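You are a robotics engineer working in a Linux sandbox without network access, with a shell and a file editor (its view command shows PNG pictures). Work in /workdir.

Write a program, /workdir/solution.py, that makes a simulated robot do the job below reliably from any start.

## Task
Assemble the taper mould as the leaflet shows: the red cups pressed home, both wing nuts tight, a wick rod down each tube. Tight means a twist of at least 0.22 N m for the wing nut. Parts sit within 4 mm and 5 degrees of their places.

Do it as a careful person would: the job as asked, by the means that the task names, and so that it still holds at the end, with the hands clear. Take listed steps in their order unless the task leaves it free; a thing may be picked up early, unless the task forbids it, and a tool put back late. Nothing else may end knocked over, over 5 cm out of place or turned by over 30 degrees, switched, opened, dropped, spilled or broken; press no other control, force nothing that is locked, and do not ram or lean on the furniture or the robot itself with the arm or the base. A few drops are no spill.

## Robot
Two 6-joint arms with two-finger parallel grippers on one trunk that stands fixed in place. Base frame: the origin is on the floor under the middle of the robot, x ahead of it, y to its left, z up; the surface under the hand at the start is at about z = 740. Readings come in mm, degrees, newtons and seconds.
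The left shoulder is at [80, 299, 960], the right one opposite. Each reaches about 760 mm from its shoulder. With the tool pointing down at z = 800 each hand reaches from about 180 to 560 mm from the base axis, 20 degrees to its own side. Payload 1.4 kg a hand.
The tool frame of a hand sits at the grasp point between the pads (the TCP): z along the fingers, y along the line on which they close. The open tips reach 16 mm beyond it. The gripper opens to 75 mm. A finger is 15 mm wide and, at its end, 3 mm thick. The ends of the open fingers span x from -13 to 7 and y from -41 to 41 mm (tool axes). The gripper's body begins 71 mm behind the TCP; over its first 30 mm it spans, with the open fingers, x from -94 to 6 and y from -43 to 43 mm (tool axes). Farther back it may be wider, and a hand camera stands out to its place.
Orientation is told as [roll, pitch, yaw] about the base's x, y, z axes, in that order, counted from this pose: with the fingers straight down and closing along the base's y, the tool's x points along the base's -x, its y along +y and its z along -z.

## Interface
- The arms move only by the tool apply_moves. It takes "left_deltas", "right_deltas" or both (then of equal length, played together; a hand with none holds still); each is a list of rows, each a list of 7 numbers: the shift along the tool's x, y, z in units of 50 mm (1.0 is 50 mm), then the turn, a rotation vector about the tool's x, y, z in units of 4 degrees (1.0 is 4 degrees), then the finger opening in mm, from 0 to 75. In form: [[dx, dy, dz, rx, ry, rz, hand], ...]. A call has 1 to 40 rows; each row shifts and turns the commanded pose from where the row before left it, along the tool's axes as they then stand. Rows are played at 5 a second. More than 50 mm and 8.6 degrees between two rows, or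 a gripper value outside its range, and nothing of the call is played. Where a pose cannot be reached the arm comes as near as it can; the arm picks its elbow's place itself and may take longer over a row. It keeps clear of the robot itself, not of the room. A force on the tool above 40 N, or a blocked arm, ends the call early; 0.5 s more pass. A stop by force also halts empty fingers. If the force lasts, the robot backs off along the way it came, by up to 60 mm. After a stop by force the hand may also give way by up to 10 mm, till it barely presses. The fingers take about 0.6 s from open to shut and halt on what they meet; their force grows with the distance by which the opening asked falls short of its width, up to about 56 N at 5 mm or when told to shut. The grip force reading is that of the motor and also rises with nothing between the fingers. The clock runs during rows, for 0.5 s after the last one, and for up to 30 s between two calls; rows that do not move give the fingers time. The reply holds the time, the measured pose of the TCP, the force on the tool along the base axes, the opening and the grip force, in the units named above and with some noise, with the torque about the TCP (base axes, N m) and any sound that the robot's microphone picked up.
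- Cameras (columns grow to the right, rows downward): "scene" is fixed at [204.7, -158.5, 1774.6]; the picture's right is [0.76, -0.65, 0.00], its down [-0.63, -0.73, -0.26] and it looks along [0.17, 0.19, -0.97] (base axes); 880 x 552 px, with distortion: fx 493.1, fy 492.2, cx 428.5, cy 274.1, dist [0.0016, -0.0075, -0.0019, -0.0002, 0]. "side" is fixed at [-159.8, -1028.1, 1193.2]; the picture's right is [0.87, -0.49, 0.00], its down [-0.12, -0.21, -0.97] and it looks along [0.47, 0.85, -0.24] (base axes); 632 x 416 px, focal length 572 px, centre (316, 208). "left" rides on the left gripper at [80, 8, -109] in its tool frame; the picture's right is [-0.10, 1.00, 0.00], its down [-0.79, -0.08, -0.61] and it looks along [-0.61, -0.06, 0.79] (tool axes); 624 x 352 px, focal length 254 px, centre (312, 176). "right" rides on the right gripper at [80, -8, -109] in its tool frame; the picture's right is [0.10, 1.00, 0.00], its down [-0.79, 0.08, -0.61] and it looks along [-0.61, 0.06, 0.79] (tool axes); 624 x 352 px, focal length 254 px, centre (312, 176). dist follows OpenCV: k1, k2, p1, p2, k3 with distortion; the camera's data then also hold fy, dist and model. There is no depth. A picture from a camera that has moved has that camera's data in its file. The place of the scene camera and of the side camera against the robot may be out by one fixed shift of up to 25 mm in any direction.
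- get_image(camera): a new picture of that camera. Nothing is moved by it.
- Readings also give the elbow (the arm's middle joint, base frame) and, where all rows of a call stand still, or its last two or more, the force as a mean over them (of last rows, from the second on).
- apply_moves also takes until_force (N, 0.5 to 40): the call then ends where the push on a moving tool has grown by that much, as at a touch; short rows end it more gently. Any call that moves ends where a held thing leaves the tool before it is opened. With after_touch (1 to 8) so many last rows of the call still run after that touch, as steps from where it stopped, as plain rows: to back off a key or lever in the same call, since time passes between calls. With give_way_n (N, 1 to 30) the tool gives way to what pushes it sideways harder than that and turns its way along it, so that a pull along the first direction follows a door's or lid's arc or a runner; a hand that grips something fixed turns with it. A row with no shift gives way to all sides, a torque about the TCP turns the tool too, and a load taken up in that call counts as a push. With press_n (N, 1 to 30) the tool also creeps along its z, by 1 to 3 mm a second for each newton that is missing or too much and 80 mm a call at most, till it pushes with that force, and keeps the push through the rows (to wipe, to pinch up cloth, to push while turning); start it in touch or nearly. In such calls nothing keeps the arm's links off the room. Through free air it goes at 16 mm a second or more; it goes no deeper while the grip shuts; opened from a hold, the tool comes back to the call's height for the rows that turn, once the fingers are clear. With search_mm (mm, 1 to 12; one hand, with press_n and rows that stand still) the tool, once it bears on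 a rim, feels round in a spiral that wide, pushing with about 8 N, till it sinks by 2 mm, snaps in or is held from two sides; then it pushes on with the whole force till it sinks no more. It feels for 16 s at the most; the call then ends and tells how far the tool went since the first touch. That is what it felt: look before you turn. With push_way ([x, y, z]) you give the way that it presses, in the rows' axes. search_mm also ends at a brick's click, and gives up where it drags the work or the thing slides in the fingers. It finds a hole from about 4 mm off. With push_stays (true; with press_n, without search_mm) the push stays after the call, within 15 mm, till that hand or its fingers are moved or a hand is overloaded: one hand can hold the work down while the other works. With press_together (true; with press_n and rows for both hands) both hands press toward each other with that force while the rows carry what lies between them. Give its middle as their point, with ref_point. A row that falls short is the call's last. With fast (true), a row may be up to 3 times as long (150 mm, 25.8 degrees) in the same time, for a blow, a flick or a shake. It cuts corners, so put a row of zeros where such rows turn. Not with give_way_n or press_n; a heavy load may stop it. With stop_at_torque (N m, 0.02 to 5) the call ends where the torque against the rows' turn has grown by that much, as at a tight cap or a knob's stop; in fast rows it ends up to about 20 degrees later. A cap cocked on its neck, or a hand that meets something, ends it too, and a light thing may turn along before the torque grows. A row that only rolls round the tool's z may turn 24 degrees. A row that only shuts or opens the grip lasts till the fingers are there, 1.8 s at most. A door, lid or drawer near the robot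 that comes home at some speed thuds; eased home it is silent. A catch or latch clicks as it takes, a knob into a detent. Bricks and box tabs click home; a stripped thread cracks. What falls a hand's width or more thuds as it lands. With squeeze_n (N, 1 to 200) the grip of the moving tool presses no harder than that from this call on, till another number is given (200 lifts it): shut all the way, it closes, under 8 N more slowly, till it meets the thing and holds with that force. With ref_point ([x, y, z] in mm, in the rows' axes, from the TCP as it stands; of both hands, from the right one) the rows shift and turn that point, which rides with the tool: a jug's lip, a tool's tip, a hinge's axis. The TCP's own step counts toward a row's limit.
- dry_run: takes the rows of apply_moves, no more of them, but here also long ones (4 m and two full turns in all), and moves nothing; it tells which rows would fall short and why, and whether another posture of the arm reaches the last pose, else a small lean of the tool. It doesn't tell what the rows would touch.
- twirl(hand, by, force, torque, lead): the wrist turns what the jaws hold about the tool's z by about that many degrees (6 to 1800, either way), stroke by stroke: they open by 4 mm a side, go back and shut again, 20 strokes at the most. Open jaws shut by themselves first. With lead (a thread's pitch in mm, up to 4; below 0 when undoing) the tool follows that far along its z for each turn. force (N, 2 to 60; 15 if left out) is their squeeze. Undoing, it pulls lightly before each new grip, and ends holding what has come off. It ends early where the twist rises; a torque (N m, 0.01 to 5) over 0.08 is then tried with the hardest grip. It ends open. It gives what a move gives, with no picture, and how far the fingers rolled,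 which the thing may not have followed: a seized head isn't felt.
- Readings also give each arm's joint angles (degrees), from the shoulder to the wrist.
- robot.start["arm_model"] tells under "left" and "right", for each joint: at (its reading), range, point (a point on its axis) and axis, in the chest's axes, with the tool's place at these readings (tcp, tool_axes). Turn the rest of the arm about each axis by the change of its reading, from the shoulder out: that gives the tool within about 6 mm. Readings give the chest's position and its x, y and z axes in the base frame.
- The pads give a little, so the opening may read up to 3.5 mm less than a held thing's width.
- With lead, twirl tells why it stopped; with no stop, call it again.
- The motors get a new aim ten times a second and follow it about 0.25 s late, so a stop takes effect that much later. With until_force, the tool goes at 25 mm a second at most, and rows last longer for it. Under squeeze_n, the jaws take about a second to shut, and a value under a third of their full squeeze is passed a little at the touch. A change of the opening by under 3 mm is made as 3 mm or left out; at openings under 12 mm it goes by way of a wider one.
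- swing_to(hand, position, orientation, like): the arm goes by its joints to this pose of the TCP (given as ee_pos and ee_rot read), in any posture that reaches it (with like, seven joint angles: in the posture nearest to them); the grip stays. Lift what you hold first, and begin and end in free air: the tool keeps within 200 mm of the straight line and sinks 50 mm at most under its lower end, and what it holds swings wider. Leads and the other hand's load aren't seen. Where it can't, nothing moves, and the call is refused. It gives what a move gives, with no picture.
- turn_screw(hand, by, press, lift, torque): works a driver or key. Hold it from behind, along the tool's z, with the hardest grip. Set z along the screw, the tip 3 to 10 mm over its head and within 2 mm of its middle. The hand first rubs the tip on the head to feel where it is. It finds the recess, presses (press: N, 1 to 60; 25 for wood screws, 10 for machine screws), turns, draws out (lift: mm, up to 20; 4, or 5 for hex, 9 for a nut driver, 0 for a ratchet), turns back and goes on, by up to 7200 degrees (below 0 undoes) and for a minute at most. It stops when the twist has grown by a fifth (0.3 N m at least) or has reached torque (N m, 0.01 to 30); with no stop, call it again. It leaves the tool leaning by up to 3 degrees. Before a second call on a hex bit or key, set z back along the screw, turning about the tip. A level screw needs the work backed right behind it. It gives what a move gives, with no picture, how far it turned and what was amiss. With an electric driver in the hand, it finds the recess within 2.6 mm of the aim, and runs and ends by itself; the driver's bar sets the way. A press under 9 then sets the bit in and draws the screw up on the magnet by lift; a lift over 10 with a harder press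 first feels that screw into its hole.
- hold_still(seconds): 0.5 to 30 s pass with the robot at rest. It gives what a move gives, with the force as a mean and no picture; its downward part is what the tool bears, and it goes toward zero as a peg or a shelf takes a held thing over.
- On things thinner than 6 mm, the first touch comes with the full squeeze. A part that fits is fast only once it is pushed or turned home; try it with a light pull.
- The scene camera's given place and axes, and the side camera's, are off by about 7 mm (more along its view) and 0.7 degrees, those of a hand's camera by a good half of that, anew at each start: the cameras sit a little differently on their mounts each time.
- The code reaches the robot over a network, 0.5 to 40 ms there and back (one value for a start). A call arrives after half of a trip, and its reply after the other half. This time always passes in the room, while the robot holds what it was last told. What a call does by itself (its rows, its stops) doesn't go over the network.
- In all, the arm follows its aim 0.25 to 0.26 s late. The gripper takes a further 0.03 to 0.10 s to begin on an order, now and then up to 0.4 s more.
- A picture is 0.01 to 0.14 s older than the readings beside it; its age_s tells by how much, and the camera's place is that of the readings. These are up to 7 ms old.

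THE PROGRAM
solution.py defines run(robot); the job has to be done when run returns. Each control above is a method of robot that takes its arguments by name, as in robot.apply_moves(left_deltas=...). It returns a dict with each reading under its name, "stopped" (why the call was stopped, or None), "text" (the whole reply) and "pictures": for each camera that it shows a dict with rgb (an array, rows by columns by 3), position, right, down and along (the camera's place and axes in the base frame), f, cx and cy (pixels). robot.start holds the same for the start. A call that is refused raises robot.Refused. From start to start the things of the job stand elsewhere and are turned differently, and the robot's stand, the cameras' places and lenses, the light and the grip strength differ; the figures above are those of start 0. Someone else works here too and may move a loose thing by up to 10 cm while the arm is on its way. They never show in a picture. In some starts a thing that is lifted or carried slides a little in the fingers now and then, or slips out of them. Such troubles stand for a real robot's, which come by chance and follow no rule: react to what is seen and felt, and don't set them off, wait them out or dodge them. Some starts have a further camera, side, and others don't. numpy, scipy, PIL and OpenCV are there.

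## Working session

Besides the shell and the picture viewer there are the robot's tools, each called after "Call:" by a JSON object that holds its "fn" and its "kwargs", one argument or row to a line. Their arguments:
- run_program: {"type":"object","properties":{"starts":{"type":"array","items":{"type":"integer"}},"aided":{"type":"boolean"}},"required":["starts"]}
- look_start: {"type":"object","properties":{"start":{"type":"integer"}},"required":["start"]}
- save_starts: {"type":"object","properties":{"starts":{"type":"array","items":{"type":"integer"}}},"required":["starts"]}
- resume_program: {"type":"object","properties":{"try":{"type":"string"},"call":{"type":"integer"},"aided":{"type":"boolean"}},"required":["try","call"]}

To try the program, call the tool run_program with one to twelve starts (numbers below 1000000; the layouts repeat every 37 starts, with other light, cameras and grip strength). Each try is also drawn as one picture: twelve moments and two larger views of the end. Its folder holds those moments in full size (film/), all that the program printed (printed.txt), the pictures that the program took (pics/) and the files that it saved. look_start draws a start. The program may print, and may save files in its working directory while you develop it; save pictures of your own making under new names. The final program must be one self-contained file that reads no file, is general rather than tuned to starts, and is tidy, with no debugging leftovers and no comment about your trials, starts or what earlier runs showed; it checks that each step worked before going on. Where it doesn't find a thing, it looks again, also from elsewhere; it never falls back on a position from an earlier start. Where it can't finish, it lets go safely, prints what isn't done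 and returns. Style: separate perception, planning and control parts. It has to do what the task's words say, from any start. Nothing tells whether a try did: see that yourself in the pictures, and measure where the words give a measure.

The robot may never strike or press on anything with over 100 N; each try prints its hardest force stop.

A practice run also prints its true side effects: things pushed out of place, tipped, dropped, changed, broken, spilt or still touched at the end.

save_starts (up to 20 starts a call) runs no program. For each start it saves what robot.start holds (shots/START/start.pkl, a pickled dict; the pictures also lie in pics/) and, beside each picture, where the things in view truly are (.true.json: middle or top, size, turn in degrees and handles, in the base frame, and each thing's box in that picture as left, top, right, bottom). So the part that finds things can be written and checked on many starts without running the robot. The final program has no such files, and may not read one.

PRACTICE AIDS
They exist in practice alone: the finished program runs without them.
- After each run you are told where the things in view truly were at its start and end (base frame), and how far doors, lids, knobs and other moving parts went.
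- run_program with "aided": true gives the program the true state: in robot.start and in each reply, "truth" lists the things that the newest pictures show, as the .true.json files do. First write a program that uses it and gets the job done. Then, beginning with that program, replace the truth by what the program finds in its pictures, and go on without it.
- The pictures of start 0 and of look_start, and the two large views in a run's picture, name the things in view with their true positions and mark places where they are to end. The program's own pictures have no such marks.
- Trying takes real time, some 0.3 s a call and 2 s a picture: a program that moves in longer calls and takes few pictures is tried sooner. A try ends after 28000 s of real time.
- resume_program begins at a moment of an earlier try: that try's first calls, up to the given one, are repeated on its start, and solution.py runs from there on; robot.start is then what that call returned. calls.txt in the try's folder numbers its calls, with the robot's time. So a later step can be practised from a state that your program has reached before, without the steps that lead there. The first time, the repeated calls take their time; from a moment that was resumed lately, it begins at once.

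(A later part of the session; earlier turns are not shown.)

```bash
cd /workdir; cat dev/src/f_parts.py dev/src/g_workspace.py
```

```text
# ======================================================================================================
# Perception: the parts
# ======================================================================================================

WORK_AREA, SEARCH_AREA = np.array([(-250, -480), (250, 480)]), np.array([(-290, -600), (350, 600)])
LEAFLET = corners((-2, -210, 0), (4, 210, 297))
TUBE_RIM, CUP_BORE = 11.1, 13.3
WIRE = np.outer(np.arange(-18, -102, -3.0), EZ)


def mat_colour(view):
    """The mat's log colour in this view; None if too little of it shows."""
    points, signs = colour_marks()
    points = points[(signs > 0) & view.shows(points)]
    return np.median(np.log(view.sample(view.rgb, view.project(points)) + 12.0), 0) if len(points) > 25 else None


def likeness(view, colour):
    """For each pixel, from -50 to 100, how well it, set against the mat, has the colour of a kind of part."""
    if not view.likenesses:
        tints = cv2.GaussianBlur(np.log(view.rgb + np.float32(12)), (0, 0), 0.7) - np.float32(view.mat_colour)
        red, yellow, light = tints[..., 0] - tints[..., 1], tints[..., 1] - tints[..., 2], tints[..., 2]
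        metal = np.min([(light - 0.25) / 2, 0.34 - red, 0.05 - yellow, 0.3 + yellow], 0)
        brass = np.minimum(yellow - 0.33, 0.75 - red)
        margins = {RED: red - 0.66, BRASS: brass, BLUE: -0.3 - yellow, BRIGHT: metal,
                   MIRROR: np.min([0.42 - red, 0.11 - yellow, 0.3 + yellow], 0)}
        view.likenesses = {key: np.clip(margin * 1500, -50, 100).astype(np.int8) for key, margin in margins.items()}
    return view.likenesses[colour]


def find_leaflet(view):
    """The leaflet that leans behind the board, as a list of pieces."""
    x, y, yaw = grid(np.arange(175, 280, 5.0), np.arange(-200, 201, 8.0), np.arange(-16, 17, 4) * DEG)
    frames = pose(about(EZ, yaw) @ about(EY, 25 * DEG), np.c_[x, y, np.full(len(x), TABLE_TOP)])
    along, up = grid(np.r_[-230, -218, np.linspace(-202, 202, 13), 218, 230], [-20, -8, 8, 20, 50, 80])
    points = carry(frames, np.c_[np.minimum(up, 0), along, np.maximum(up, 0)])
    signs = np.where((abs(along) < 210) & (up > 0), 1, -1)
    scores = (view.sample(likeness(view, BRIGHT), view.project(points)) > 0) * view.shows(points) @ signs
    return [carry(frames[scores.argmax()], LEAFLET)] if scores.max() > 0.3 * (signs > 0).sum() else []


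def ground(points):
    """The height of what a part would lie on at these points."""
    height = np.full(points.shape[:-1], TABLE_TOP, np.float32)
    x, y = points[..., 0], points[..., 1]
    for low, high in bounds([BOARD, BASE, BLOCK, RACK] + RESTS):
        if x.max() > low[0] and x.min() < high[0] and y.max() > low[1] and y.min() < high[1]:
            inset = np.minimum(np.minimum(x - low[0], high[0] - x), np.minimum(y - low[1], high[1] - y))
            height = np.maximum(height, np.minimum(high[2], low[2] + 40 * (inset - 1.5)))
    return height


def lowered(kind, frames):
    """The poses, raised or lowered till the part touches the ground."""
    points = carry(frames, kind.wires)
    return shifted(frames, (ground(points) - points[..., 2]).max(-1)[..., None] * EZ)


def level_around(kind, middle):
    ring = middle + (kind.radius + 4) * heading(np.arange(12) * np.pi / 6)
    return np.ptp(ground(np.r_[ring, (ring + middle) / 2])) < 1


class Patch:
    """The part of a picture round a place, in coarse cells, for trying many poses of a part at once."""

    def __init__(self, view, kind, middle, screens):
        self.view, self.kind = view, kind
        self.side = 2 * int((1.2 * kind.radius + 10) / kind.grain)
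        self.cell = kind.grain * view.scale(middle)
        self.origin = view.project(middle) - self.cell * self.side / 2
        pixels = self.origin + self.cell * (np.stack(grid(*[np.arange(self.side)] * 2), 1) + 0.5)
        points = pos(view.camera) + view.ray(pixels) * view.depth(middle)
        near = screens[(screens[:, 0] < points.max(0) + 250).all(1) & (screens[:, 1] > points.min(0) - 250).all(1)]
        self.open = (view.shows_pixels(pixels) & ~view.behind(points, near)).astype(np.float32)
        values = view.sample(likeness(view, MIRROR if kind is TUBE else kind.colour), pixels) / np.float32(100)
        if kind is TUBE:
            light = np.log(view.sample(view.rgb, pixels)[:, 2] + np.float32(12)).reshape(self.side, -1)
            ridge = cv2.morphologyEx(light, cv2.MORPH_TOPHAT, cv2.getStructuringElement(cv2.MORPH_ELLIPSE, (13, 13)))
            values = np.clip(np.minimum(values, 8 * (ridge.ravel() - 0.2)), -0.5, 1)
        self.values = values * self.open
        self.weight = np.clip(self.cell / 2, 0.2, 2)

    def covered(self, frames, points):
        to_camera = (invert(self.view.camera) @ frames).astype(np.float32)
        seen = carry(to_camera, points)
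        shift = self.view.centre - self.origin + self.view.lens_shift_at(self.origin)
        cells = (seen[..., :2] / np.maximum(seen[..., 2:], 1) * np.float32(self.view.focal / self.cell)
                 + np.float32(shift / self.cell))
        cells = np.clip(cells, 0, self.side - 1).astype(np.int32)
        covered = np.zeros((len(frames), self.side ** 2), np.float32)
        covered[np.arange(len(frames))[:, None], cells[..., 0] * self.side + cells[..., 1]] = 1
        return covered

    def scores(self, frames):
        batches = np.array_split(frames, len(frames) // 100 + 1)
        return np.concatenate([self.covered(batch, self.kind.skin) @ self.values for batch in batches])

    def evidence(self, frame):
        """The share of the part that is in sight, and the share of that which has the part's colour."""
        covered = self.covered(frame[None], self.kind.skin)[0]
        inner, outer = (cv2.dilate(covered.reshape(self.side, -1), np.ones((n, n))).ravel() for n in (5, 9))
        filled, spilt = (cells @ (self.values > 0.34) / max(cells @ self.open, 1) for cells in (covered, outer - inner))
        return covered @ self.open / covered.sum(), filled - spilt * (2 if self.kind is TUBE else 0.5)


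def rim_evidence(view, centres, screens=None, axes=np.eye(3)):
    """For tube rims at these centres: the share in sight, and how well a thin bright ring shows there."""
    spokes = heading(np.arange(16) * np.pi / 8) @ axes.T
    light = view.cue(BRIGHT)
    rings = [centres[:, None] + radius * spokes for radius in (TUBE_RIM, TUBE_RIM - 4, TUBE_RIM + 4)]
    rim, inner, outer = (cv2.remap(light, view.project(ring).astype(np.float32), None, cv2.INTER_LINEAR)
                         for ring in rings)
    seen = view.shows(rings[0]) & view.shows(rings[2]) & (unit(pos(view.camera) - rings[0]) @ axes[:, 2] > 0.5)
    if screens is not None:
        seen &= ~view.behind(rings[0].reshape(-1, 3), screens).reshape(seen.shape)
    ridge = np.clip((rim - np.maximum(inner, outer)) / 0.2, -0.5, 1)
    ridge[view.sample(likeness(view, RED), view.project(rings[0])) > 0] = 0
    return seen.mean(1), 1.2 * (ridge * seen).sum(1) / np.maximum(seen.sum(1), 1)


def wire_evidence(view, frames):
    """For poses of a rod: how many mm of its wire are in sight, and along how many a thin brass line shows."""
    points, brass = carry(frames, WIRE), view.cue(BRASS, 0.7)
    pixels, scales = view.project(points), view.scale(points)
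    steps = np.gradient(pixels, axis=-2)
    across = unit(steps[..., ::-1] * (1, -1) + 1e-9) * (2 * scales + 2)[..., None]
    left, middle, right = (view.sample(brass, pixels + side * across) for side in (-1, 0, 1))
    lengths = norm(steps) / scales * view.shows(points)
    return lengths.sum(-1), (lengths * np.clip((middle - np.maximum(left, right)) / 0.15, 0, 1)).sum(-1)


def standing_tubes(view):
    """Poses at which a view shows the rim of a tube that stands on the mat, the clearest first."""
    top = MAT_TOP + 82
    light = view.cue(BRIGHT)
    ridges = (cv2.morphologyEx(light, cv2.MORPH_TOPHAT, np.ones((3 + 2 * int(2 * view.scale(top * EZ)),) * 2)) > 0.15)
    x, y = grid(np.arange(-170, 190, 1.5), np.arange(-400, 400, 1.5))
    floor, shape = np.c_[x, y, np.full(len(x), top)], (len(np.unique(x)), -1)
    marked = (view.sample(ridges, view.project(floor)) & view.shows(floor)).reshape(shape).astype(np.float32)
    ring = (abs(norm(np.stack(np.mgrid[-9:10, -9:10], -1)) * 1.5 - TUBE_RIM) < 1.0).astype(np.float32)
    votes = cv2.filter2D(marked, -1, ring / ring.sum()).ravel()
    centres = floor[np.argsort(-votes)[:min(4000, (votes > 0.25).sum())]]
    frames = []
    if len(centres):
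        share, quality = rim_evidence(view, centres)
        quality = quality * (share > 0.75)
        while quality.max() > 0.5 and len(frames) < 8:
            best = centres[quality.argmax()]
            frames.append(pose(position=best - 41 * EZ))
            quality[norm(centres - best) < 20] = 0
    return frames


def racked_rod(x, yaw=np.pi / 2):
    return pose(about(EZ, yaw), (x, RACK[:, 1].mean(), MAT_TOP - ROD.vertices[:, 2].min()))


def resting_plate():
    return pose(about(EZ, np.pi / 2), np.concatenate(RESTS).mean(0) * (1, 0, 0) + (RESTS[0][:, 2].max() + 4) * EZ)


def standing_rods(view):
    """The poses that suit a view best for rods in the holes of the rack."""
    frames = []
    for x in RACK_HOLES:
        turned = racked_rod(x, np.arange(0, 180, 10) * DEG)
        if view.shows(pos(turned[0])):
            frames.append(turned[Patch(view, ROD, pos(turned[0]), FIXED_SCREENS).scores(turned).argmax()])
    return frames


def stands(part, kind):
    return part.kind is kind and part.tilt < 25 * DEG


def evidence(view, part, screens):
    """How much of a part a view should show, and how well it does show it there (both from 0 to 1)."""
    if view.depth(part.middle) < 50 or norm(view.project(part.middle) - view.centre) > norm(view.size):
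        return 0.0, 0.0
    findings = [] if stands(part, TUBE) else [Patch(view, part.kind, part.middle, screens).evidence(part.frame)]
    if part.kind is TUBE:
        end = part.frame @ pose(about(EX, np.pi * (axis_of(part.frame) @ (pos(view.camera) - part.middle) < 0)))
        x, y = grid(*[np.arange(-2, 2.1, 1.0)] * 2)
        share, quality = rim_evidence(view, carry(end, np.c_[x, y, np.full(len(x), 41)]), screens, rot(end))
        findings.append((share.mean(), quality.max()))
    return max(findings, key=lambda finding: finding[1] * (finding[0] > 0.5))


def blobs(view, kind, known, area):
    """The middle pixels of the patches of a kind's colour that no known piece explains, the largest first."""
    mask = view.paint(((likeness(view, kind.colour) > 0) & (view.free > 0)).astype(np.uint8), known, 0, 2)
    if view.scale(MAT_TOP * EZ + pos(view.camera) * (1, 1, 0)) > 0.8:
        mask = cv2.morphologyEx(mask, cv2.MORPH_OPEN, np.ones((3, 3)))
    _, _, stats, pixels = cv2.connectedComponentsWithStats(mask)
    places = view.at_height(pixels, MAT_TOP + 10)
    sizes = stats[:, cv2.CC_STAT_AREA] / view.scale(places) ** 2 / (len(kind.skin) * (0.7 * kind.grain) ** 2 / 4)
    inside = ((places[:, :2] > area[0]) & (places[:, :2] < area[1])).all(1)
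    order = [i for i in np.argsort(-np.minimum(sizes, 1)) if i and inside[i] and 0.12 < sizes[i] < 6]
    return pixels[order[:8]]


def attitudes(kind, rests, any_way):
    """Orientations to try for a part: as it rests on level ground, or leaning in any way."""
    yaws = about(EZ, np.arange(0, 360, 15 if kind is not PLATE else 5) * DEG)
    resting = np.concatenate([yaws @ swing(up, EZ) for up in rests])
    if not any_way:
        return resting
    yaw, tilt, spin = grid(np.arange(0, 360, 24) * DEG, np.arange(25, 160, 22) * DEG,
                           np.arange(0, 1 if kind.round else 180, 22.5) * DEG)
    return np.r_[resting, about(EZ, yaw) @ about(EX, tilt) @ about(EZ, spin)]


def nearest_rest(kind, frames):
    """For each pose, the direction that would point up if the part settled, in the board's frame."""
    ups = rot(frames)[..., 2, :]
    rests = np.r_[kind.rests, np.array(kind.rests) * (-1, -1, 1 if kind in (NUT, ROD) else -1)]
    rests = rests + 0 * ups[..., None, :]
    if kind.round:
        rests[..., 1, :] = unit(ups * (1, 1, 0) + 1e-6 * EX)
    nearest = np.take_along_axis(rests, (rests * ups[..., None, :]).sum(-1).argmax(-1)[..., None, None], -2)
    return (rot(frames) @ np.swapaxes(nearest, -1, -2))[..., 0]


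def unrest(kind, frames):
    return angle_between(nearest_rest(kind, frames), EZ)


def levelled(kind, frame):
    middle, rotation = carry(frame, kind.middle), swing(nearest_rest(kind, frame), EZ) @ rot(frame)
    return pose(rotation, middle - rotation @ kind.middle)


def hollowness(view, frames):
    """For the end of a cup that faces the camera: how much darker it is inside its rim, and how well it shows.

    The latter is negative where that end is the one that should be closed.
    """
    facing = (unit(pos(view.camera) - pos(frames)) * axis_of(frames)).sum(-1)
    end = 15 * np.sign(facing)[:, None, None] * axis_of(frames)[:, None]
    spokes = heading(np.arange(16) * np.pi / 8)
    rim, bore = (carry(frames, ring) + end for ring in (14.3 * spokes, np.r_[10.5 * spokes, 6 * spokes[::2]]))
    seen = (view.shows(rim) & (view.sample(likeness(view, RED), view.project(rim)) > 0)).mean(1)
    rim, bore = (np.log(view.sample(view.rgb, view.project(ring))[..., 0] + 12.0) for ring in (rim, bore))
    step = np.percentile(rim, 30, axis=1) - np.percentile(bore, 15, axis=1)
    return np.clip(step / 0.5, 0, 1), np.sign(facing) * np.clip((abs(facing) - 0.25) / 0.3, 0, 1) * seen ** 2


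def onto_ray(kind, rotations, eye, ray):
    """The poses with these orientations in which a part touches the ground and has its middle on a ray."""
    frames = lowered(kind, pose(rotations, eye + ray * (MAT_TOP + 5 - eye[2]) / ray[2]))
    for _ in range(2):
        middles = carry(frames, kind.middle)
        frames = lowered(kind, shifted(frames, eye + ray * ((middles[:, 2] - eye[2]) / ray[2])[:, None] - middles))
    return frames


def search_rod(views, eye, ray, screens):
    """The pose of a fallen rod with its flag on a ray. The wire tells which way it lies or leans."""
    def rate_wires(frames):
        findings = [wire_evidence(view, frames) for view in views]
        return sum(patch.weight * (found - 0.3 * sought) for patch, (sought, found) in zip(patches, findings))

    def rate(frames):
        scores = rate_wires(frames) + sum(patch.weight * patch.scores(frames) for patch in patches) / 2
        ends = carry(frames, ROD.body), carry(frames, WIRE)
        airborne = sum((points[..., 2] - ground(points)).min(-1) for points in ends)
        return scores - abs(scores) * 0.02 * np.clip(airborne - 3, 0, 10)

    def rods(yaw, tilt, spin):
        return onto_ray(ROD, about(EZ, yaw * DEG) @ about(EX, tilt * DEG) @ about(EZ, spin * DEG), eye, ray)

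    patches = [Patch(view, ROD, pos(rods(*np.array([[0], [90], [0]]))[0]), screens) for view in views]
    angles = np.stack(grid(np.arange(0, 360, 2.0), np.arange(66, 140, 4.0), (0, 90)))
    angles = angles[:, np.argsort(-rate_wires(rods(*angles)))[:60]]
< truncated lines 276-337 >
... TUBE and facing:
        rims = np.r_[circle_edges(41 * EZ, 12, BRIGHT, 32), circle_edges(41 * EZ, 10.2, -np.array(BRIGHT), 32)]
        edges = edges * int(abs(axis_of(frame)[2]) < 0.5) + [moved_edges(upper, rims)]
    if kind is ROD and axis_of(frame)[2] < 0.9:
        edges.append(silhouette_edges(view, pieces[2:], BRASS, 5.0))
    if kind is PLATE:
        holes = [circle_edges((x, 0, 4), 13.3, DARK) for x in SOCKETS]
        edges.append(moved_edges(upper, np.concatenate(holes)))
    return np.concatenate(edges)


def fit_part(part, starts, doubt, screens, reaches=(5, 3, 2), squash=1.0):
    """The best fit of a part to the edges in its views, of those that begin at these poses."""
    def outline(view, frame):
        edges = part_edges(view, part.kind, frame)
        edges[:, 0, 1] *= squash
        return edges[~view.behind(edges[:, 0], screens)]

    fits = [fit_pose(part.views, outline, start, doubt, reaches) for start in starts]
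    return max(fits, key=lambda fit: 3 * fit.found - fit.sought)


def fit_lying_tube(part, frames, screens):
    """Shifts a lying tube from these poses, along itself and across, to where its edges suit best.

    Its colour tells little, as it mirrors what lies round it.
    """
    def best(frames, across, along):
        sides = unit(np.cross(axis_of(frames), EZ))
        starts = shifted(frames, along[:, None, None] * axis_of(frames) + across[:, None, None] * sides)
        starts = lowered(TUBE, starts.reshape(-1, 4, 4))
        return fit_part(part, starts, spread((5, 5, 0.3), (0.2, 0.2, 10)), screens, (9, 4, 2)).frame[None]

    frames = best(np.array(frames), *grid([-7, 0, 7], [-18, 0, 18]))
    frames = best(frames, *grid([0], np.arange(-30, 31, 6)))
    return best(frames, *grid([-4, 0, 4], [-4, 0, 4]))[0]


def aligned(kind, frame, like):
    """Of the poses that look the same for a kind of part, the nearest to another."""
    if kind.round and axis_of(frame) @ axis_of(like) < 0:
        frame = frame @ pose(about(EX, np.pi))
    if kind.round:
        return pose(swing(axis_of(like), axis_of(frame)) @ rot(like), pos(frame))
    return frame @ pose(about(EZ, np.pi * (frame[:3, 0] @ like[:3, 0] < 0)))


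def outline_share(view, part, screens):
    """The share of a part's outline that a view shows about where it should be."""
    fit = fit_part(Part(part.kind, part.frame, [view]), [part.frame], spread((2, 2, 0.5), (1, 1, 4)), screens)
    return fit.found / max(fit.sought, 20)


def fit_held(view, seat, kind, frame, opening):
    """The pose of a held part in the tool's frame. It is thought to be the given one, but may have slid or swung."""
    close = copy.copy(view)
    close.camera, close.free = seat, np.ones_like(view.free)
    part, screens = Part(kind, frame, [close]), bounds(finger_pieces(opening) + HAND_BODY)
    doubt, pads = spread((1.2, 0.6, 1.2), (1.0, 2.0, 1.0)), pose(position=(-1, 0, 8))
    squash = min((opening + 1) / np.ptp(CUP.vertices[:, 1]), 1) if kind is CUP else 1
    fit = fit_part(part, [frame], doubt, screens, (6, 3, 2), squash)
    steps = np.array([0] if kind is TUBE else [-1, 0, 1])  # a tube's rim tells too little of its distance
    x, z, swung = grid(4 * steps, 5 * steps, np.arange(-3, 4) * min(250 / kind.radius, 13) * DEG)
    slid = frame @ pose(position=np.outer(np.arange(-9, 10) * kind.radius / 12, EZ))
    for starts in [slid] * kind.round + [pads @ pose(about(EY, swung), np.c_[x, 0 * x, z]) @ invert(pads) @ frame]:
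        if fit.share < 0.45:
            other = fit_part(part, starts, doubt, screens, (6, 3, 2), squash)
            fit = other if other.share > 0.55 and other.found > fit.found + 15 else fit
    return fit
# ======================================================================================================
# Perception: what is known of the table
# ======================================================================================================

SEATED = 0.6  # the share of its outline that a rod or a nut shows at least when it sits right
MOST_ROD_TURN = 3.5 * DEG
ON_THE_THREAD = np.outer(np.linspace(THREAD_END - THREAD_START, 0, 4), EZ)
ON_THE_RIM = 6.5 * heading(np.arange(8) * np.pi / 4) + 7.3 * EZ


class Interrupted(Exception):
    """A step didn't go as planned."""


class Workspace:
    """The parts that lie about or sit in the mould, kept up to date from every picture."""

    def __init__(self, board, random):
        self.random, self.platform = random, carry(invert(board), PLATFORM)
        self.parts, self.held, self.leaflet, self.views, self.mat_colours = [], None, None, [], {}
        self.lost = {kind: MAT_TOP * EZ for kind in KINDS}  # where to begin a search that is due
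        self.sought = None  # the kind that is being searched for

    def loose(self, kind):
        return [part for part in self.parts if part.kind is kind and part.place is None]

    def mounted(self, kind):
        return {part.place: part for part in self.parts if part.kind is kind and part.place is not None}

    def slack(self):
        return [part for part in self.parts if part.slack]

    def free_places(self, kind):
        return [place for place in range(kind.count) if place not in self.mounted(kind)]

    def missing(self, kind):
        return sum(part.kind is kind and not part.doubtful for part in self.parts + [self.held] if part) < kind.count

    def lose(self, part):
        self.lost[part.kind] = part.middle
        if part in self.parts:
            self.parts.remove(part)

    def pieces(self, but=None):
        return [piece for part in self.parts if part is not but for piece in part.pieces]

    def pieces_in_mould(self):
        return [piece for part in self.parts if part.place is not None for piece in part.pieces]

    def screens(self, but=None):
        return np.r_[FIXED_SCREENS, bounds(self.pieces(but), -1)]

    def prepare(self, view, camera):
        """Readies a view for judging colours. Tells whether that worked."""
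        colour = mat_colour(view)
        view.mat_colour = self.mat_colours[camera] = self.mat_colours.get(camera) if colour is None else colour
        if view.mat_colour is not None and self.leaflet is None:
            self.leaflet = find_leaflet(view)
        view.hide((self.leaflet or []) + [self.platform], 4)
        return view.mat_colour is not None

    def disturb(self, part):
        """Forgets the pictures so far, as a part may have moved since."""
        self.views, part.views, part.sharp = [], [], False

    def take_in(self, view):
        """Drops the parts that a new view belies, and adds those that it shows besides."""
        self.views = self.views[-15:] + [view]
        for part in [part for part in self.parts if part.place is None]:
            share, quality = evidence(view, part, self.screens(part))
            if share > 0.5 and quality < 0.5 and outline_share(view, part, self.screens(part)) > 0.36:
                quality = 0.5
            closest = all(view.scale(part.middle) > 1.2 * other.scale(part.middle) for other in part.views)
            if share > 0.6 and quality < (0.5 if closest else 0.4 if view.scale(part.middle) > 1.1 else 0.15):
                self.lose(part)
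            elif share > 0.5 and quality > 0.4:
                self._add_view(part, view)
        self._find_mounted(view)
        self._consider(Part(PLATE, resting_plate()), view)
        for frame in standing_rods(view):
            self._consider(Part(ROD, frame), view)
        for kind in KINDS:
            if self._expects(kind):
                self._seek(kind, view)
        for frame in standing_tubes(view):
            self._consider(Part(TUBE, frame), view)

    def _expects(self, kind):
        """Whether a further part of a kind may lie about. One that seems to be known may yet prove a mistake."""
        held = self.held is not None and self.held.kind is kind
        return self.missing(kind) if kind is PLATE else len(self.mounted(kind)) + held < kind.count

    def _seek(self, kind, view):
        tried, area = [], SEARCH_AREA if kind is self.sought else WORK_AREA
        for _ in range(10):
            known = self.pieces() + POSTS + [BASE, BLOCK] * (kind in (TUBE, PLATE))
            fresh = [pixel for pixel in blobs(view, kind, known, area) if all(norm(pixel - old) > 3 for old in tried)]
            if not fresh:
                return
            tried.append(fresh[0])
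            frame = search_pose(kind, [view], pos(view.camera), view.ray(fresh[0]), self.screens(), self.random)
            self._consider(Part(kind, frame), view)

    def _consider(self, part, view):
        if not self._expects(part.kind) or any(norm(other.middle - part.middle) < 20 for other in self.parts):
            return
        share, quality = evidence(view, part, self.screens())
        if share > 0.35 and quality > 0.5:
            for other in self.views:
                share, quality = evidence(other, part, self.screens())
                if other is view or (share > 0.5 and quality > 0.4):
                    self._add_view(part, other)
            turn_top_up(part)
            self.parts.append(part)

    @staticmethod
    def _add_view(part, view):
        """Keeps the three views that tell most: close ones, and those from other sides."""
        left, part.views, part.sharp = part.views + [view], [], False
        while left and len(part.views) < 3:
            def worth(candidate):
                apart = [angle_between(pos(candidate.camera) - part.middle, pos(kept.camera) - part.middle)
                         for kept in part.views]
                return candidate.scale(part.middle) * (0.4 + min(apart + [0.6]))
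            part.views.append(left.pop(int(np.argmax([worth(candidate) for candidate in left]))))

    def _fit_seated(self, part, seats, views):
        """The best fit of a nut or a rod at any turn and at one of these offsets from its place."""
        screens, points = self.screens(part), pos(PLACES[part.kind][part.place]) + seats
        frames = pose(about(EZ, np.arange(0, 180, 5) * DEG)[:, None], points).reshape(-1, 4, 4)
        scores = sum(Patch(view, part.kind, part.middle, screens).scores(frames) for view in views)
        doubt = spread((0.6, 0.6, 1.5), (1, 1, 5))
        return fit_part(Part(part.kind, part.frame, views), frames[np.argsort(-scores)[:12]], doubt, screens)

    def _shown_in_place(self, part, view):
        """How much of a mounted part a view should show, and how well its colour and its outline do show there.

        Takes note of how a nut or a rod is turned, how high a nut stands, and where a rod has caught on the rim.
        """
        if part.kind in (NUT, ROD) and view.shows(part.middle):
            place, views = pos(PLACES[part.kind][part.place]), part.views[-2:] + [view]
            if part.kind is NUT:
                fit = self._fit_seated(part, ON_THE_THREAD, [view])
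                place = np.r_[place[:2], np.clip(pos(fit.frame)[2], THREAD_END, THREAD_START)]
            else:
                fit, caught = (self._fit_seated(part, seats, views) for seats in (np.zeros((1, 3)), ON_THE_RIM))
                if caught.share > fit.share + 0.1:
                    fit, place = caught, pos(caught.frame)
                part.views, part.sharp = views, True
            part.frame = pose(about(EZ, yaw_of(fit.frame)), place)
        return *evidence(view, part, self.screens(part)), outline_share(view, part, self.screens(part))

    def confirm(self, part, view):
        """Checks in a view that a part sits in its place, and that the flag of a rod stands crosswise."""
        part.checked = False
        share, quality, outline = (0, 0, 0) if view is None else self._shown_in_place(part, view)
        if share > 0.3:
            if quality < 0.2 and outline < 0.3:
                self.lose(part)
                raise Interrupted(f"the {part.kind.name} isn't in its place")
            turned = part.kind is ROD and part.fast and abs(np.sin(yaw_of(part.frame))) > np.sin(MOST_ROD_TURN)
            caught = part.kind is ROD and norm(pos(part.frame) - pos(PLACES[ROD][part.place])) > 3
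            loose = part.kind is ROD or (part.kind is NUT and pos(part.frame)[2] > THREAD_START - 3)
            part.checked = not (turned or caught or (loose and outline < SEATED))
            part.doubts = 0 if part.checked else part.doubts + 1

    def _find_mounted(self, view):
        """Looks in their places for missing parts of the kind whose turn it is."""
        for kind in [kind for kind in ORDER if self.free_places(kind)][:1]:
            for place in self.free_places(kind):
                part = Part(kind, PLACES[kind][place], place=place, checked=True)
                if (self.missing(kind) or kind is ROD) and view.shows(part.middle) and view.scale(part.middle) > 0.7:
                    if min(self._shown_in_place(part, view)) > 0.55:
                        self.parts.append(part)

    def sharpen(self, part):
        """Finds a loose part's pose as well as its views allow."""
        kind, screens, before = part.kind, self.screens(part), part.frame
        if part.sharp or not part.views or part not in self.parts:
            return
        if stands(part, ROD):
            starts, doubt = [pose(swing(axis_of(before), EZ) @ rot(before), pos(before))], spread(2, (0.2, 0.2, 10))
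        else:
            starts = [before] if stands(part, TUBE) or kind is PLATE else self._likely_poses(part, screens)
            resting = unrest(kind, starts[0]) < {NUT: 0, ROD: 3.5}.get(kind, 9) * DEG
            starts = [lowered(kind, levelled(kind, starts[0]))] if resting else starts
            doubt = spread((3, 3, 0.3), (0.2, 0.2, 8)) if resting else spread((2, 2, 1.5), 8)
        if kind is TUBE and not stands(part, TUBE):
            starts = [fit_lying_tube(part, starts + [before], screens)]
        fit = fit_part(part, [aligned(kind, start, before) for start in starts], doubt, screens)
        part.frame, part.sharp, part.clarity = aligned(kind, fit.frame, before), True, fit.found / max(fit.sought, 30)
        if kind is CUP:
            turn_top_up(part)
        self.parts = [other for other in self.parts
                      if other is part or other not in self.loose(kind) or other.overlap(part) < 0.3]

    def clearest(self, kind):
        """The loose parts of a kind, their poses sharpened. Of too many, the least clear ones are left out."""
        for part in self.loose(kind):
            self.sharpen(part)
        return sorted(self.loose(kind), key=lambda part: -part.clarity)[:len(self.free_places(kind))]

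    def _likely_poses(self, part, screens):
        """The pose that suits the colours best; for a nut, also the best one for each way that it can rest."""
        eye = pos(part.views[0].camera)
        return [search_pose(part.kind, part.views, eye, part.middle - eye, screens, self.random, rests)
                for rests in [None] + [NUT.rests[:1], NUT.rests[1:2], NUT.rests[2:]] * (part.kind is NUT)]
```

```bash
cd /workdir; cat dev/src/n_hand.py dev/src/m_arm.py
```

```text
# ======================================================================================================
# Control: handling parts
# ======================================================================================================

SQUEEZE = {CUP: 5, TUBE: 25, PLATE: 45, NUT: 25, ROD: 20}
# A part is lowered in stages: the height over its place that is aimed at, and the one that shows that it is past a rim.
STAGES = {CUP: ((0, 5),), TUBE: ((5, 9), (-3, 3)), PLATE: ((15, 20), (-3, 3.5)), NUT: ((-2, 5),),
          ROD: ((88, 93), (-3, 3 + ROD_FALL))}
STIRS = (0, 2.0, 3.0, 4.5, 6.0)
PUSHES = (22, 28, 33, 38, 43)  # N, as reckoned from the joints' stiffness
SLID = {CUP: 6.0, TUBE: 4.5, PLATE: 3.0, NUT: 1.0, ROD: 5.0}  # the least shift in the fingers that a picture can tell
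TUBE_SLIDE = 30.0  # how far a tube may slide along its length in the fingers
HOPELESS = 5  # the number of failures at which a grip is given up
FINGERTIPS = (0, 0, 10)
PARKED = np.array([65, -10, 0, 0, 0, 0]) * DEG


class Hand:
    """An arm at work: it travels, looks, takes parts and puts them down."""

    def __init__(self, arm, workspace, planner):
        self.arm, self.workspace, self.planner = arm, workspace, planner
        self.part = self.grip = self.place = None
        self.parked, self.failures = False, 0

    def slide(self, goal, speed=10.0):
        check(self.arm.follow(self.arm.line(goal), speed))

    def rise(self, height, speed=12.0):
        self.slide(shifted(self.arm.tool, height * EZ), speed)

    @property
    def leeway(self):
        """How far the held part may stick out beyond where it is thought to be."""
        return TUBE_SLIDE * (self.part.kind is TUBE)

    def load(self):
        """The points that the held part may take up, in the tool's frame."""
        if not self.part:
            return np.zeros((0, 3))
        points = self.part.kind.wires
        return carry(invert(self.grip), points * (1, 1, 1 + self.leeway / abs(points[:, 2]).max()))

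    def travel(self, joints, opening=None):
        arm = self.arm
        if not arm.command_known:
            arm.anchor()
        width = max(arm.width, opening or 0)
        path = route(arm.model, arm.joints, joints, width, self.load(), self.planner.obstacles())
        self.parked = False
        check(arm.follow(path, 26 if self.part else 34, opening))

    def hover(self, tool, height, opening=None):
        self.travel(raised(self.arm.model.solve(tool)[0], np.array(height)), opening)

    def park(self):
        if not self.parked:
            self.travel(PARKED * (SIDES[self.arm.side], 1, 1, 1, 1, 1))
            self.parked = True

    def observe(self):
        """Takes a picture and learns from it where the arm, what it holds and the other parts are."""
        arm = self.arm
        for _ in range(2):
            view = arm.picture()
            if self.part:
                self.follow_part(view)
                view.hide([carry(arm.tool @ invert(self.grip), piece) for piece in self.part.kind.pieces], 8)
            unhidden = view.free.copy()
            view.hide(self.workspace.pieces_in_mould(), 1)
            if arm.locate(view) and self.workspace.prepare(view, arm.side):
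                self.workspace.take_in(view)
                view = copy.copy(view)
                view.free = unhidden
                return view
            check(arm.rest(2))
        return None

    def follow_part(self, view):
        """Takes note if a view shows that the held part has moved in the fingers."""
        kind, frame = self.part.kind, invert(self.grip)
        if self.arm.width < 0.6 * widths(kind, self.grip) - 2:
            self.failures += 1
        fit = fit_held(view, self.arm.model.seat(), kind, frame, self.arm.width)
        view.held = fit
        if fit.share > 0.55 and norm(carry(fit.frame, kind.vertices) - carry(frame, kind.vertices)).max() > SLID[kind]:
            self.grip = invert(fit.frame)

    def watch(self):
        """Looks, and gives up the move under way if the held part has shifted too much for its plan."""
        grip = self.grip
        self.observe()
        change = difference(self.grip, grip)
        if norm(change[:3]) > 8 + self.leeway or norm(change[3:]) > 8 * DEG:
            raise Interrupted(f"the {self.part.kind.name} has shifted in the fingers")

    def hold(self, part, grip):
        self.part = self.workspace.held = part
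        self.grip, self.failures = grip, 0

    def listen(self):
        """A pop tells that a tube has drawn its cup out of the socket."""
        if self.arm.heard("pop"):
            for place, cup in self.workspace.mounted(CUP).items():
                cup.fast &= self.place not in (place, None)

    def recover(self):
        """Gets back into free air after a move that went wrong."""
        arm = self.arm
        arm.rest(5)
        self.failures += 1
        if self.part and arm.width < 1.2:
            self.part.frame = arm.tool @ invert(self.grip)
            self.workspace.disturb(self.part)
            self.workspace.lose(self.part)
            self.hold(None, None)
        if not self.part and arm.opening < arm.width - 1:
            arm.rest(opening=arm.width + 2 * RELEASE_ROOM)
        arm.follow(arm.line(shifted(arm.tool, 35 * EZ)), 12)
        self.listen()

    def shut(self, squeeze):
        """Shuts the fingers and gives their opening. A part that shifts between them may stop the first try."""
        if self.arm.rest(opening=0, squeeze_n=squeeze):
            check(self.arm.rest(4))
        return self.arm.width

    def grasp(self, plan):
        arm, part = self.arm, plan.part
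        for height in (75.0, 28.0)[part.place is not None:]:
            self.hover(plan.tool, height, plan.opening)
            view = self.observe()
            if part.place is not None:
                self.workspace.confirm(part, view)
            plan = self.planner.revised(plan)
        low = part.place is None and tip_clearance(plan.tool, plan.opening) < 2.5
        arm.settle(shifted(plan.tool, (9 if part.kind is NUT else 16) * EZ), FINGERTIPS, tolerance=1.0, tries=3)
        self.workspace.disturb(part)
        arm.sink(shifted(plan.tool, -(4 if low else 0 if stands(part, ROD) else 1) * EZ), FINGERTIPS, step=3.0)
        width = self.shut(SQUEEZE[part.kind])
        as_meant = -(10 if part.kind is CUP else 5) < width - widths(part.kind, plan.grip) < 4 and width > 1.2
        somehow = part.kind in (NUT, ROD) and not stands(part, ROD) and width > 6
        if not (as_meant or somehow):
            arm.rest(opening=plan.opening)
            part.checked = False
            if part.place is None:
                self.workspace.lose(part)
            raise Interrupted(f"the fingers shut to {width} mm on the {part.kind.name}")
        self.workspace.parts.remove(part)
        self.hold(part, displaced(plan.grip, plan.tool, arm.tool))
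        self.place, part.place, self.failures = part.place, None, 0 if as_meant else HOPELESS

    def take(self, plan):
        self.grasp(plan)
        self.observe()
        self.rise(lift_height(self.part))

    def let_go(self, place=None):
        arm, part = self.arm, self.part
        part.frame, part.views, part.place = arm.tool @ invert(self.grip), [], place
        part.checked, part.doubts = False, 0
        check(arm.rest(opening=max(widths(part.kind, self.grip), arm.width) + 2 * RELEASE_ROOM))
        self.workspace.parts.append(part)
        self.hold(None, None)
        return part

    def put_down(self, plan):
        self.hover(plan.goal @ self.grip, lift_height(Part(self.part.kind, plan.goal)))
        self.watch()
        self.arm.settle(shifted(plan.goal, 10 * EZ) @ self.grip, tolerance=1.5, tries=1)
        self.arm.sink(shifted(plan.goal, -2.5 * EZ) @ self.grip)
        self.planner.used_rests.append(plan.goal)
        part = self.let_go()
        self.workspace.disturb(part)
        part.frame = lowered(part.kind, levelled(part.kind, part.frame))
        self.rise(30)

    def foot(self):
        """The middle of the held part's lower end, in the tool's frame."""
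        return carry(invert(self.grip), self.part.kind.vertices[:, 2].min() * EZ)

    def aim(self, goal):
        """Brings the held part right above its place."""
        arm, height = self.arm, ENTRY[self.part.kind]
        self.hover(goal @ self.grip, height + 6 + self.leeway)
        self.watch()
        if self.leeway:
            self.slide(shifted(goal, (height + 4) * EZ) @ self.grip)
        for _ in range(2):
            arm.settle(shifted(goal, height * EZ) @ self.grip, self.foot())
            self.watch()
            if arm.miss(shifted(goal, height * EZ) @ self.grip, self.foot()) < 1.0:
                break

    def height_over(self, goal):
        """How much of the way down to a pose the held part still has to go, at its highest corner."""
        ends = self.part.kind.vertices * (1, 1, 0) * (self.part.kind is PLATE)
        return (carry(self.arm.tool @ invert(self.grip), ends) - carry(goal, ends))[:, 2].max()

    def stir(self, goal, radius):
        """Rubs the held part round on the rim that it bears on, so that it drops in."""
        angles = np.linspace(0, 3 * np.pi, 32)
        radii = radius * np.interp(angles, np.array([0, 0.4, 2.4, 3]) * np.pi, [0, 1, 1, 0])
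        steps = np.zeros((len(angles), 6))
        steps[:, :3] = radii[:, None] * heading(angles) + (self.height_over(goal) - 0.7) * EZ
        steps[:, 5] = (self.part.kind is PLATE) * radii * np.sin(2.5 * angles) / STUDS[1]
        self.arm.creep(nudged(goal, steps) @ self.grip, self.foot(), weight=1.6)

    def centre_flag(self, goal):
        """Brings the held rod's flag right over its tube, since one that slides in off the middle turns."""
        tool = shifted(goal, 11 * EZ) @ self.grip
        self.arm.sink(tool, self.foot(), 8.0)
        self.arm.settle(tool, FINGERTIPS, tolerance=1.0, tries=2)

    def lower_in(self, goal):
        """Lowers the held part into its place, and feels for the way wherever it sticks."""
        kind = self.part.kind
        for depth, limit in STAGES[kind]:
            if kind is ROD and depth < 0:
                self.centre_flag(goal)
            for radius in STIRS:
                if radius:
                    self.stir(goal, radius)
                self.arm.sink(shifted(goal, depth * EZ) @ self.grip, self.foot(), 4.0 if kind is ROD else 2.0)
                if self.height_over(goal) > limit and radius > 2 and kind in (CUP, TUBE):
                    check(self.arm.push(2.5 * radius, self.foot()))
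                if self.height_over(goal) < limit:
                    break
            else:
                raise Interrupted(f"the {kind.name} doesn't go in")
        self.observe()
        askew = angle_between(axis_of(self.arm.tool @ invert(self.grip)), EZ) > 12 * DEG
        if askew or self.height_over(goal) > STAGES[kind][-1][1] + 1.5:
            raise Interrupted(f"the {kind.name} has given way in the fingers")

    def press_home(self, cup):
        """Pushes the held cup, or the tube in it, down with growing force till the cup snaps in."""
        self.shut(45)
        for force in PUSHES:
            stopped = cup.fast or self.arm.push(force, self.foot(), aslant=0.3)
            cup.fast |= self.arm.heard("snap")
            if stopped:
                break

    def holds_back(self, goal):
        """Whether the held part stays in its place under a light pull."""
        self.arm.creep(shifted(goal, np.array([[2], [4], [6], [8]]) * EZ) @ self.grip, self.foot())
        height = self.height_over(goal)
        self.arm.sink(goal @ self.grip, self.foot())
        return height < 3.5

    def leave(self, goal, place):
        """Lets go of a part that is in its place, and checks that it stays there."""
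        part = self.let_go(place)
        part.frame = goal
        self.rise(30)
        self.listen()
        self.workspace.confirm(part, self.observe())

    def insert(self, plan):
        self.place = plan.place
        self.aim(plan.goal)
        self.arm.heard("snap")
        self.lower_in(plan.goal)
        self.listen()
        if self.part.kind in (CUP, TUBE):
            cup = self.workspace.mounted(CUP)[plan.place] if self.part.kind is TUBE else self.part
            cup.fast |= self.arm.heard("snap")
            if not cup.fast and slant(self.arm.tool) < 35 * DEG:
                self.press_home(cup)
        if self.part.kind is ROD:
            self.part.fast = plan.for_good
        self.planner.used_rests = []
        self.leave(plan.goal, plan.place)

    def press(self, plan, cup):
        """Grips a cup that sits in its socket, or the tube in it, and presses it home.

        One that doesn't snap under the hardest push may have been home already.
        """
        goal, place = plan.part.frame, cup.place
        self.grasp(plan)
        self.press_home(cup)
        cup.fast = cup.fast or (self.height_over(goal) < 2.5 and (self.part is not cup or self.holds_back(goal)))
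        if not cup.fast:
            raise Interrupted("the cup doesn't go home")
        self.leave(goal, place)
# ======================================================================================================
# Control: one arm
# ======================================================================================================

JOINT_STIFFNESS = np.array([80, 80, 80, 10, 10, 10]) * 1e3
JOINT_DRAG = np.array([0.25, 0.7, 0.6, 0.45, 0.42, 0.44]) * DEG
MOST_BIAS, END_MARGIN, MOST_MISS = 1.2 * DEG, 1.0 * DEG, 12.0
ROWS_PER_CALL = 40
ROW_UNITS = np.repeat([50, 4 * DEG], 3)
ROW_GRAIN = np.repeat([0.1, 0.01 * DEG], 3)  # rows in whole steps of this are followed exactly
SHAKE = JOINT_DRAG * (1.6, 1, -1, 1, 1, 1)
PULSE = np.array([0.25, 0.5, 0.7, 0.85, 1, 1, 0.75, 0.5, 0.25, 0])


def check(stopped):
    if stopped:
        raise Interrupted(stopped)


def within_row_limits(start, commands):
    """The joint vectors, with further ones between those that lie too far apart for one row."""
    while True:
        starts = np.r_[start[None], commands[:-1]]
        steps = difference(forward(commands), forward(starts))
        counts = np.maximum(norm(steps[:, :3]) / 48, norm(steps[:, 3:]) / (8.4 * DEG)).astype(int) + 1
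        if counts.max() == 1:
            return commands
        commands = np.concatenate([np.linspace(a, b, count + 1)[1:] for a, b, count in zip(starts, commands, counts)])


class Arm:
    """Moves one arm by its joints, keeps track of what it was last told, and learns where it truly is."""

    def __init__(self, robot, side, board, random):
        self.robot, self.side, self.random, self.sounds = robot, side, random, ""
        self._read(robot.start)
        self.command, self.command_known = self.joints, False
        self.opening, self.bias = WIDE_OPEN, np.zeros(6)
        picture = robot.start["pictures"][side]
        seat = invert(shoulder_frame(side) @ forward(self.joints)) @ View(picture).camera
        self.model = ArmModel(invert(board) @ shoulder_frame(side), seat)

    def _read(self, reply):
        def reading(name):
            return np.array(reply[f"{self.side}_{name}"], float)

        joints = read_joints(self.side, reading("joint angles"))
        reported = invert(shoulder_frame(self.side)) @ read_pose(reading("ee_pos"), reading("ee_rot"))
        weights = 1 / np.r_[np.full(3, 0.12), np.full(3, 0.08 * DEG)]
        slopes, gap = jacobian(joints) * weights[:, None], difference(reported, forward(joints)) * weights
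        self.joints = joints + np.linalg.solve(slopes.T @ slopes + np.eye(6) / (0.07 * DEG) ** 2, slopes.T @ gap)
        self.force, self.moment = reading("wrist_force"), reading("moment")
        self.width, self.grip_force, self.reply = float(reading("gripper_width")), reading("finger_force"), reply
        self.sounds += " ".join(line for line in reply["text"].splitlines() if line.startswith("heard"))

    @property
    def lags(self):
        return self.command - self.joints

    @property
    def tool(self):
        return self.model.tool(self.joints, self.lags)

    def within_range(self, joints):
        """The nearest joint readings at which no joint, as read or as it truly stands, is at its end."""
        errors = self.model.joint_errors(joints)
        return np.clip(joints, JOINT_LOW + END_MARGIN - errors.clip(max=0), JOINT_HIGH - END_MARGIN - errors.clip(0))

    def play(self, commands, opening=None, **options):
        """Plays one row for each commanded joint vector. Gives the reason if the robot stopped it early."""
        self.opening = self.opening if opening is None else float(np.clip(opening, 0, WIDE_OPEN))
        commands = within_row_limits(self.command, self.within_range(np.array(commands)))
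        for first in range(0, len(commands), ROWS_PER_CALL):
            rows, frame = [], forward(self.command)
            for goal in forward(commands[first:first + ROWS_PER_CALL]):
                step = (difference(invert(frame) @ goal, np.eye(4)) / ROW_GRAIN).round() * ROW_GRAIN
                frame = frame @ nudged(np.eye(4), step)
                rows.append([*(step / ROW_UNITS).tolist(), self.opening])
            try:
                self._read(self.robot.apply_moves(**{f"{self.side}_deltas": rows}, **options))
            except self.robot.Refused as refusal:
                return str(refusal)
            self.command = inverse(frame)[0]
            if self.reply["stopped"]:
                self.command, self.command_known = self.joints, False
                return self.reply["stopped"]
            if "out of reach" in self.reply["text"]:
                self.command, self.command_known = self.joints + self.bias, False
        return None

    def rest(self, rows=1, opening=None, **options):
        return self.play([self.command] * rows, opening, **options)

    def anchor(self):
        """Tells the robot the present pose outright, so that the rows start from a known one. In free air only."""
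        frame = shoulder_frame(self.side) @ forward(self.joints)
        joints = self.joints
        try:
            self._read(self.robot.swing_to(hand=self.side, position=pos(frame).tolist(),
                                           orientation=pose_angles(frame).tolist()))
        except self.robot.Refused:
            return
        self.command, self.command_known = joints, not self.reply["stopped"]

    def paced(self, path, speed):
        """Rows along a path of joint vectors, eased at both ends, at about this many mm for each row."""
        path = np.r_[self.command[None], path]
        frames = forward(path)
        steps = difference(frames[1:], frames[:-1])
        lengths = np.max([norm(steps[:, :3]), 290 * norm(steps[:, 3:]), 290 * abs(np.diff(path, axis=0)).max(1)], 0)
        run = np.r_[0, np.cumsum(lengths + 1e-6)]
        count = int(run[-1] / speed) + 2
        pace = np.minimum(1, np.minimum(np.arange(count) + 1, count - np.arange(count)) / 2.5)
        stations = np.cumsum(pace) / pace.sum() * run[-1]
        return np.stack([np.interp(stations, run, column) for column in path.T], 1)

    def follow(self, path, speed=30.0, opening=None, **options):
        """Moves along a path of joint readings, leading each joint by what its friction holds it back."""
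        path = np.r_[self.joints[None], path]
        lead, leads = self.lags - self.bias, []
        for step in np.diff(path, axis=0):
            lead = np.clip(lead + 3 * step, -JOINT_DRAG, JOINT_DRAG)
            leads.append(lead)
        return self.play(self.paced(path[1:] + self.bias + leads, speed), opening, **options)

    def shake(self, path, rocking=SHAKE):
        """Rocks the joints as they go along a path, less and less at its end, so that friction leaves them there."""
        swings = np.r_[np.full(len(path) - 1, 1.6), np.linspace(1.6, 0.6, 7), 0]
        path = np.r_[path, [path[-1]] * 7]
        return self.play(path + (swings * (-1.0) ** np.arange(len(swings))[::-1])[:, None] * rocking)

    def creep(self, tools, point=(0, 0, 0), weight=0.0):
        """Shakes along poses near the present one. The first joint, whose play is the worst, stays where it is.

        The others make up for it at a point that rides with the tool, and bear down on it with a weight (N).
        Gives the readings that they aimed at.
        """
        joints = self.model.solve(tools)[0]
        slopes = jacobian(self.joints, point) * np.repeat([1, 40], 3)[:, None]
        lack = joints[:, 0] - self.joints[0] - self.model.play(self.lags)[0]
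        joints[:, 1:] += lack[:, None] * np.linalg.lstsq(slopes[:, 1:], slopes[:, 0], rcond=None)[0]
        commands = np.c_[np.full(len(joints), self.command[0]), (joints + self.bias)[:, 1:]]
        check(self.shake(commands + self.yielding(-weight * EZ, point), SHAKE * (np.arange(6) > 0)))
        return joints[-1]

    def miss(self, goal, point):
        return norm((carry(self.tool, point) - carry(goal, point)) * (1, 1, 0.5))

    def settle(self, goal, point=(0, 0, 0), tolerance=0.6, tries=4):
        """Brings a point that rides with the tool to its place at the goal pose."""
        for attempt in range(tries):
            aimed = self.model.solve(goal)[0]
            if attempt == 0 and abs(aimed[0] - self.joints[0]) > 0.25 * DEG:
                check(self.shake((aimed + self.bias)[None]))
            else:
                aimed = self.creep(goal[None], point)
            if self.miss(goal, point) > MOST_MISS:
                raise Interrupted("something is in the hand's way")
            self.bias[1:] += (aimed - self.joints)[1:] * (0.6 if attempt == 0 else 0.4)
            self.bias = np.clip(self.bias, -MOST_BIAS, MOST_BIAS)
            if self.miss(goal, point) < tolerance:
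                break

    def sink(self, goal, point=(0, 0, 0), step=2.5):
        """Creeps straight down to a pose."""
        height = max(pos(self.tool)[2] - pos(goal)[2], 0)
        heights = np.linspace(height, 0, int(height / step) + 2)[1:]
        self.creep(shifted(goal, heights[:, None] * EZ), point)

    def line(self, goal):
        """The joint readings along a straight way of the tool, as far as the arm can follow it."""
        step = difference(goal, self.tool)
        count = int(max(norm(step[:3]), 290 * norm(step[3:])) / 8) + 1
        path, stretch = self.model.solve(blend(self.tool, goal, np.arange(count + 1) / count))
        possible = (self.within_range(path) == path).all(1) & (stretch > 0)
        return path[1:max(np.argmin(np.r_[True, possible[1:], False]), 2)]

    def yielding(self, force, point):
        """How far the command has to lead the joints for a point that rides with the tool to exert this force."""
        return force @ rot(self.model.shoulder()) @ jacobian(self.joints, point)[:3] / JOINT_STIFFNESS

    def push(self, force, point, aslant=0.0):
        """Pushes down with a point of the tool for a moment; a little outward too, where that spares the wrist.

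        Gives the reason if the robot stopped the push.
        """
        shoulder = self.model.shoulder()
        lever = carry(self.tool, point) - carry(shoulder, chain(self.joints)[0][3])
        outward = unit((pos(self.tool) - pos(shoulder)) * (1, 1, 0))
        way = np.clip(lever @ outward / -lever[2], 0, aslant) * outward - EZ
        return self.play(self.command + PULSE[:, None] * self.yielding(force * way, point))

    def heard(self, sound):
        """Whether a sound came since it was last asked for."""
        came, self.sounds = sound in self.sounds, self.sounds.replace(sound, "")
        return came

    def picture(self):
        """A view of the hand's camera, with the hand itself hidden, placed by what is known of the arm."""
        picture = self.robot.get_image(camera=self.side)["pictures"][self.side]
        view = View(picture)
        if self.width > WIDE_OPEN - 1 and len(self.model.seat_sightings) < 6:
            fit = locate_seat(picture, self.model.nominal_seat)
            if fit.share > 0.6:
                self.model.learn_seat(fit.frame, fit.information)
        view.camera = self.model.seat()
        view.hide(finger_pieces(self.width), 5)
        view.hide(HAND_BODY, 16)
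        view.camera = self.model.camera(self.joints, self.lags)
        return view

    def locate(self, view):
        """Finds from the board where the camera of the latest view truly was. Tells whether that is known well."""
        doubt = self.model.camera_doubt(self.joints, self.lags)
        fit = view.fit = locate_camera(view, doubt, self.random)
        if fit.surprise > 60 or fit.found < 0.45 * fit.sought - 8:
            fit = view.fit = locate_camera(view, doubt + spread(12, 3), self.random)
            if fit.found < max(100, 0.65 * fit.sought):
                return False
        if fit.found < 50:
            return np.trace(doubt[:3, :3]) < 1.5 ** 2
        self.model.learn(self.joints, self.lags, fit.frame, fit.information)
        view.camera = fit.frame
        return True
```

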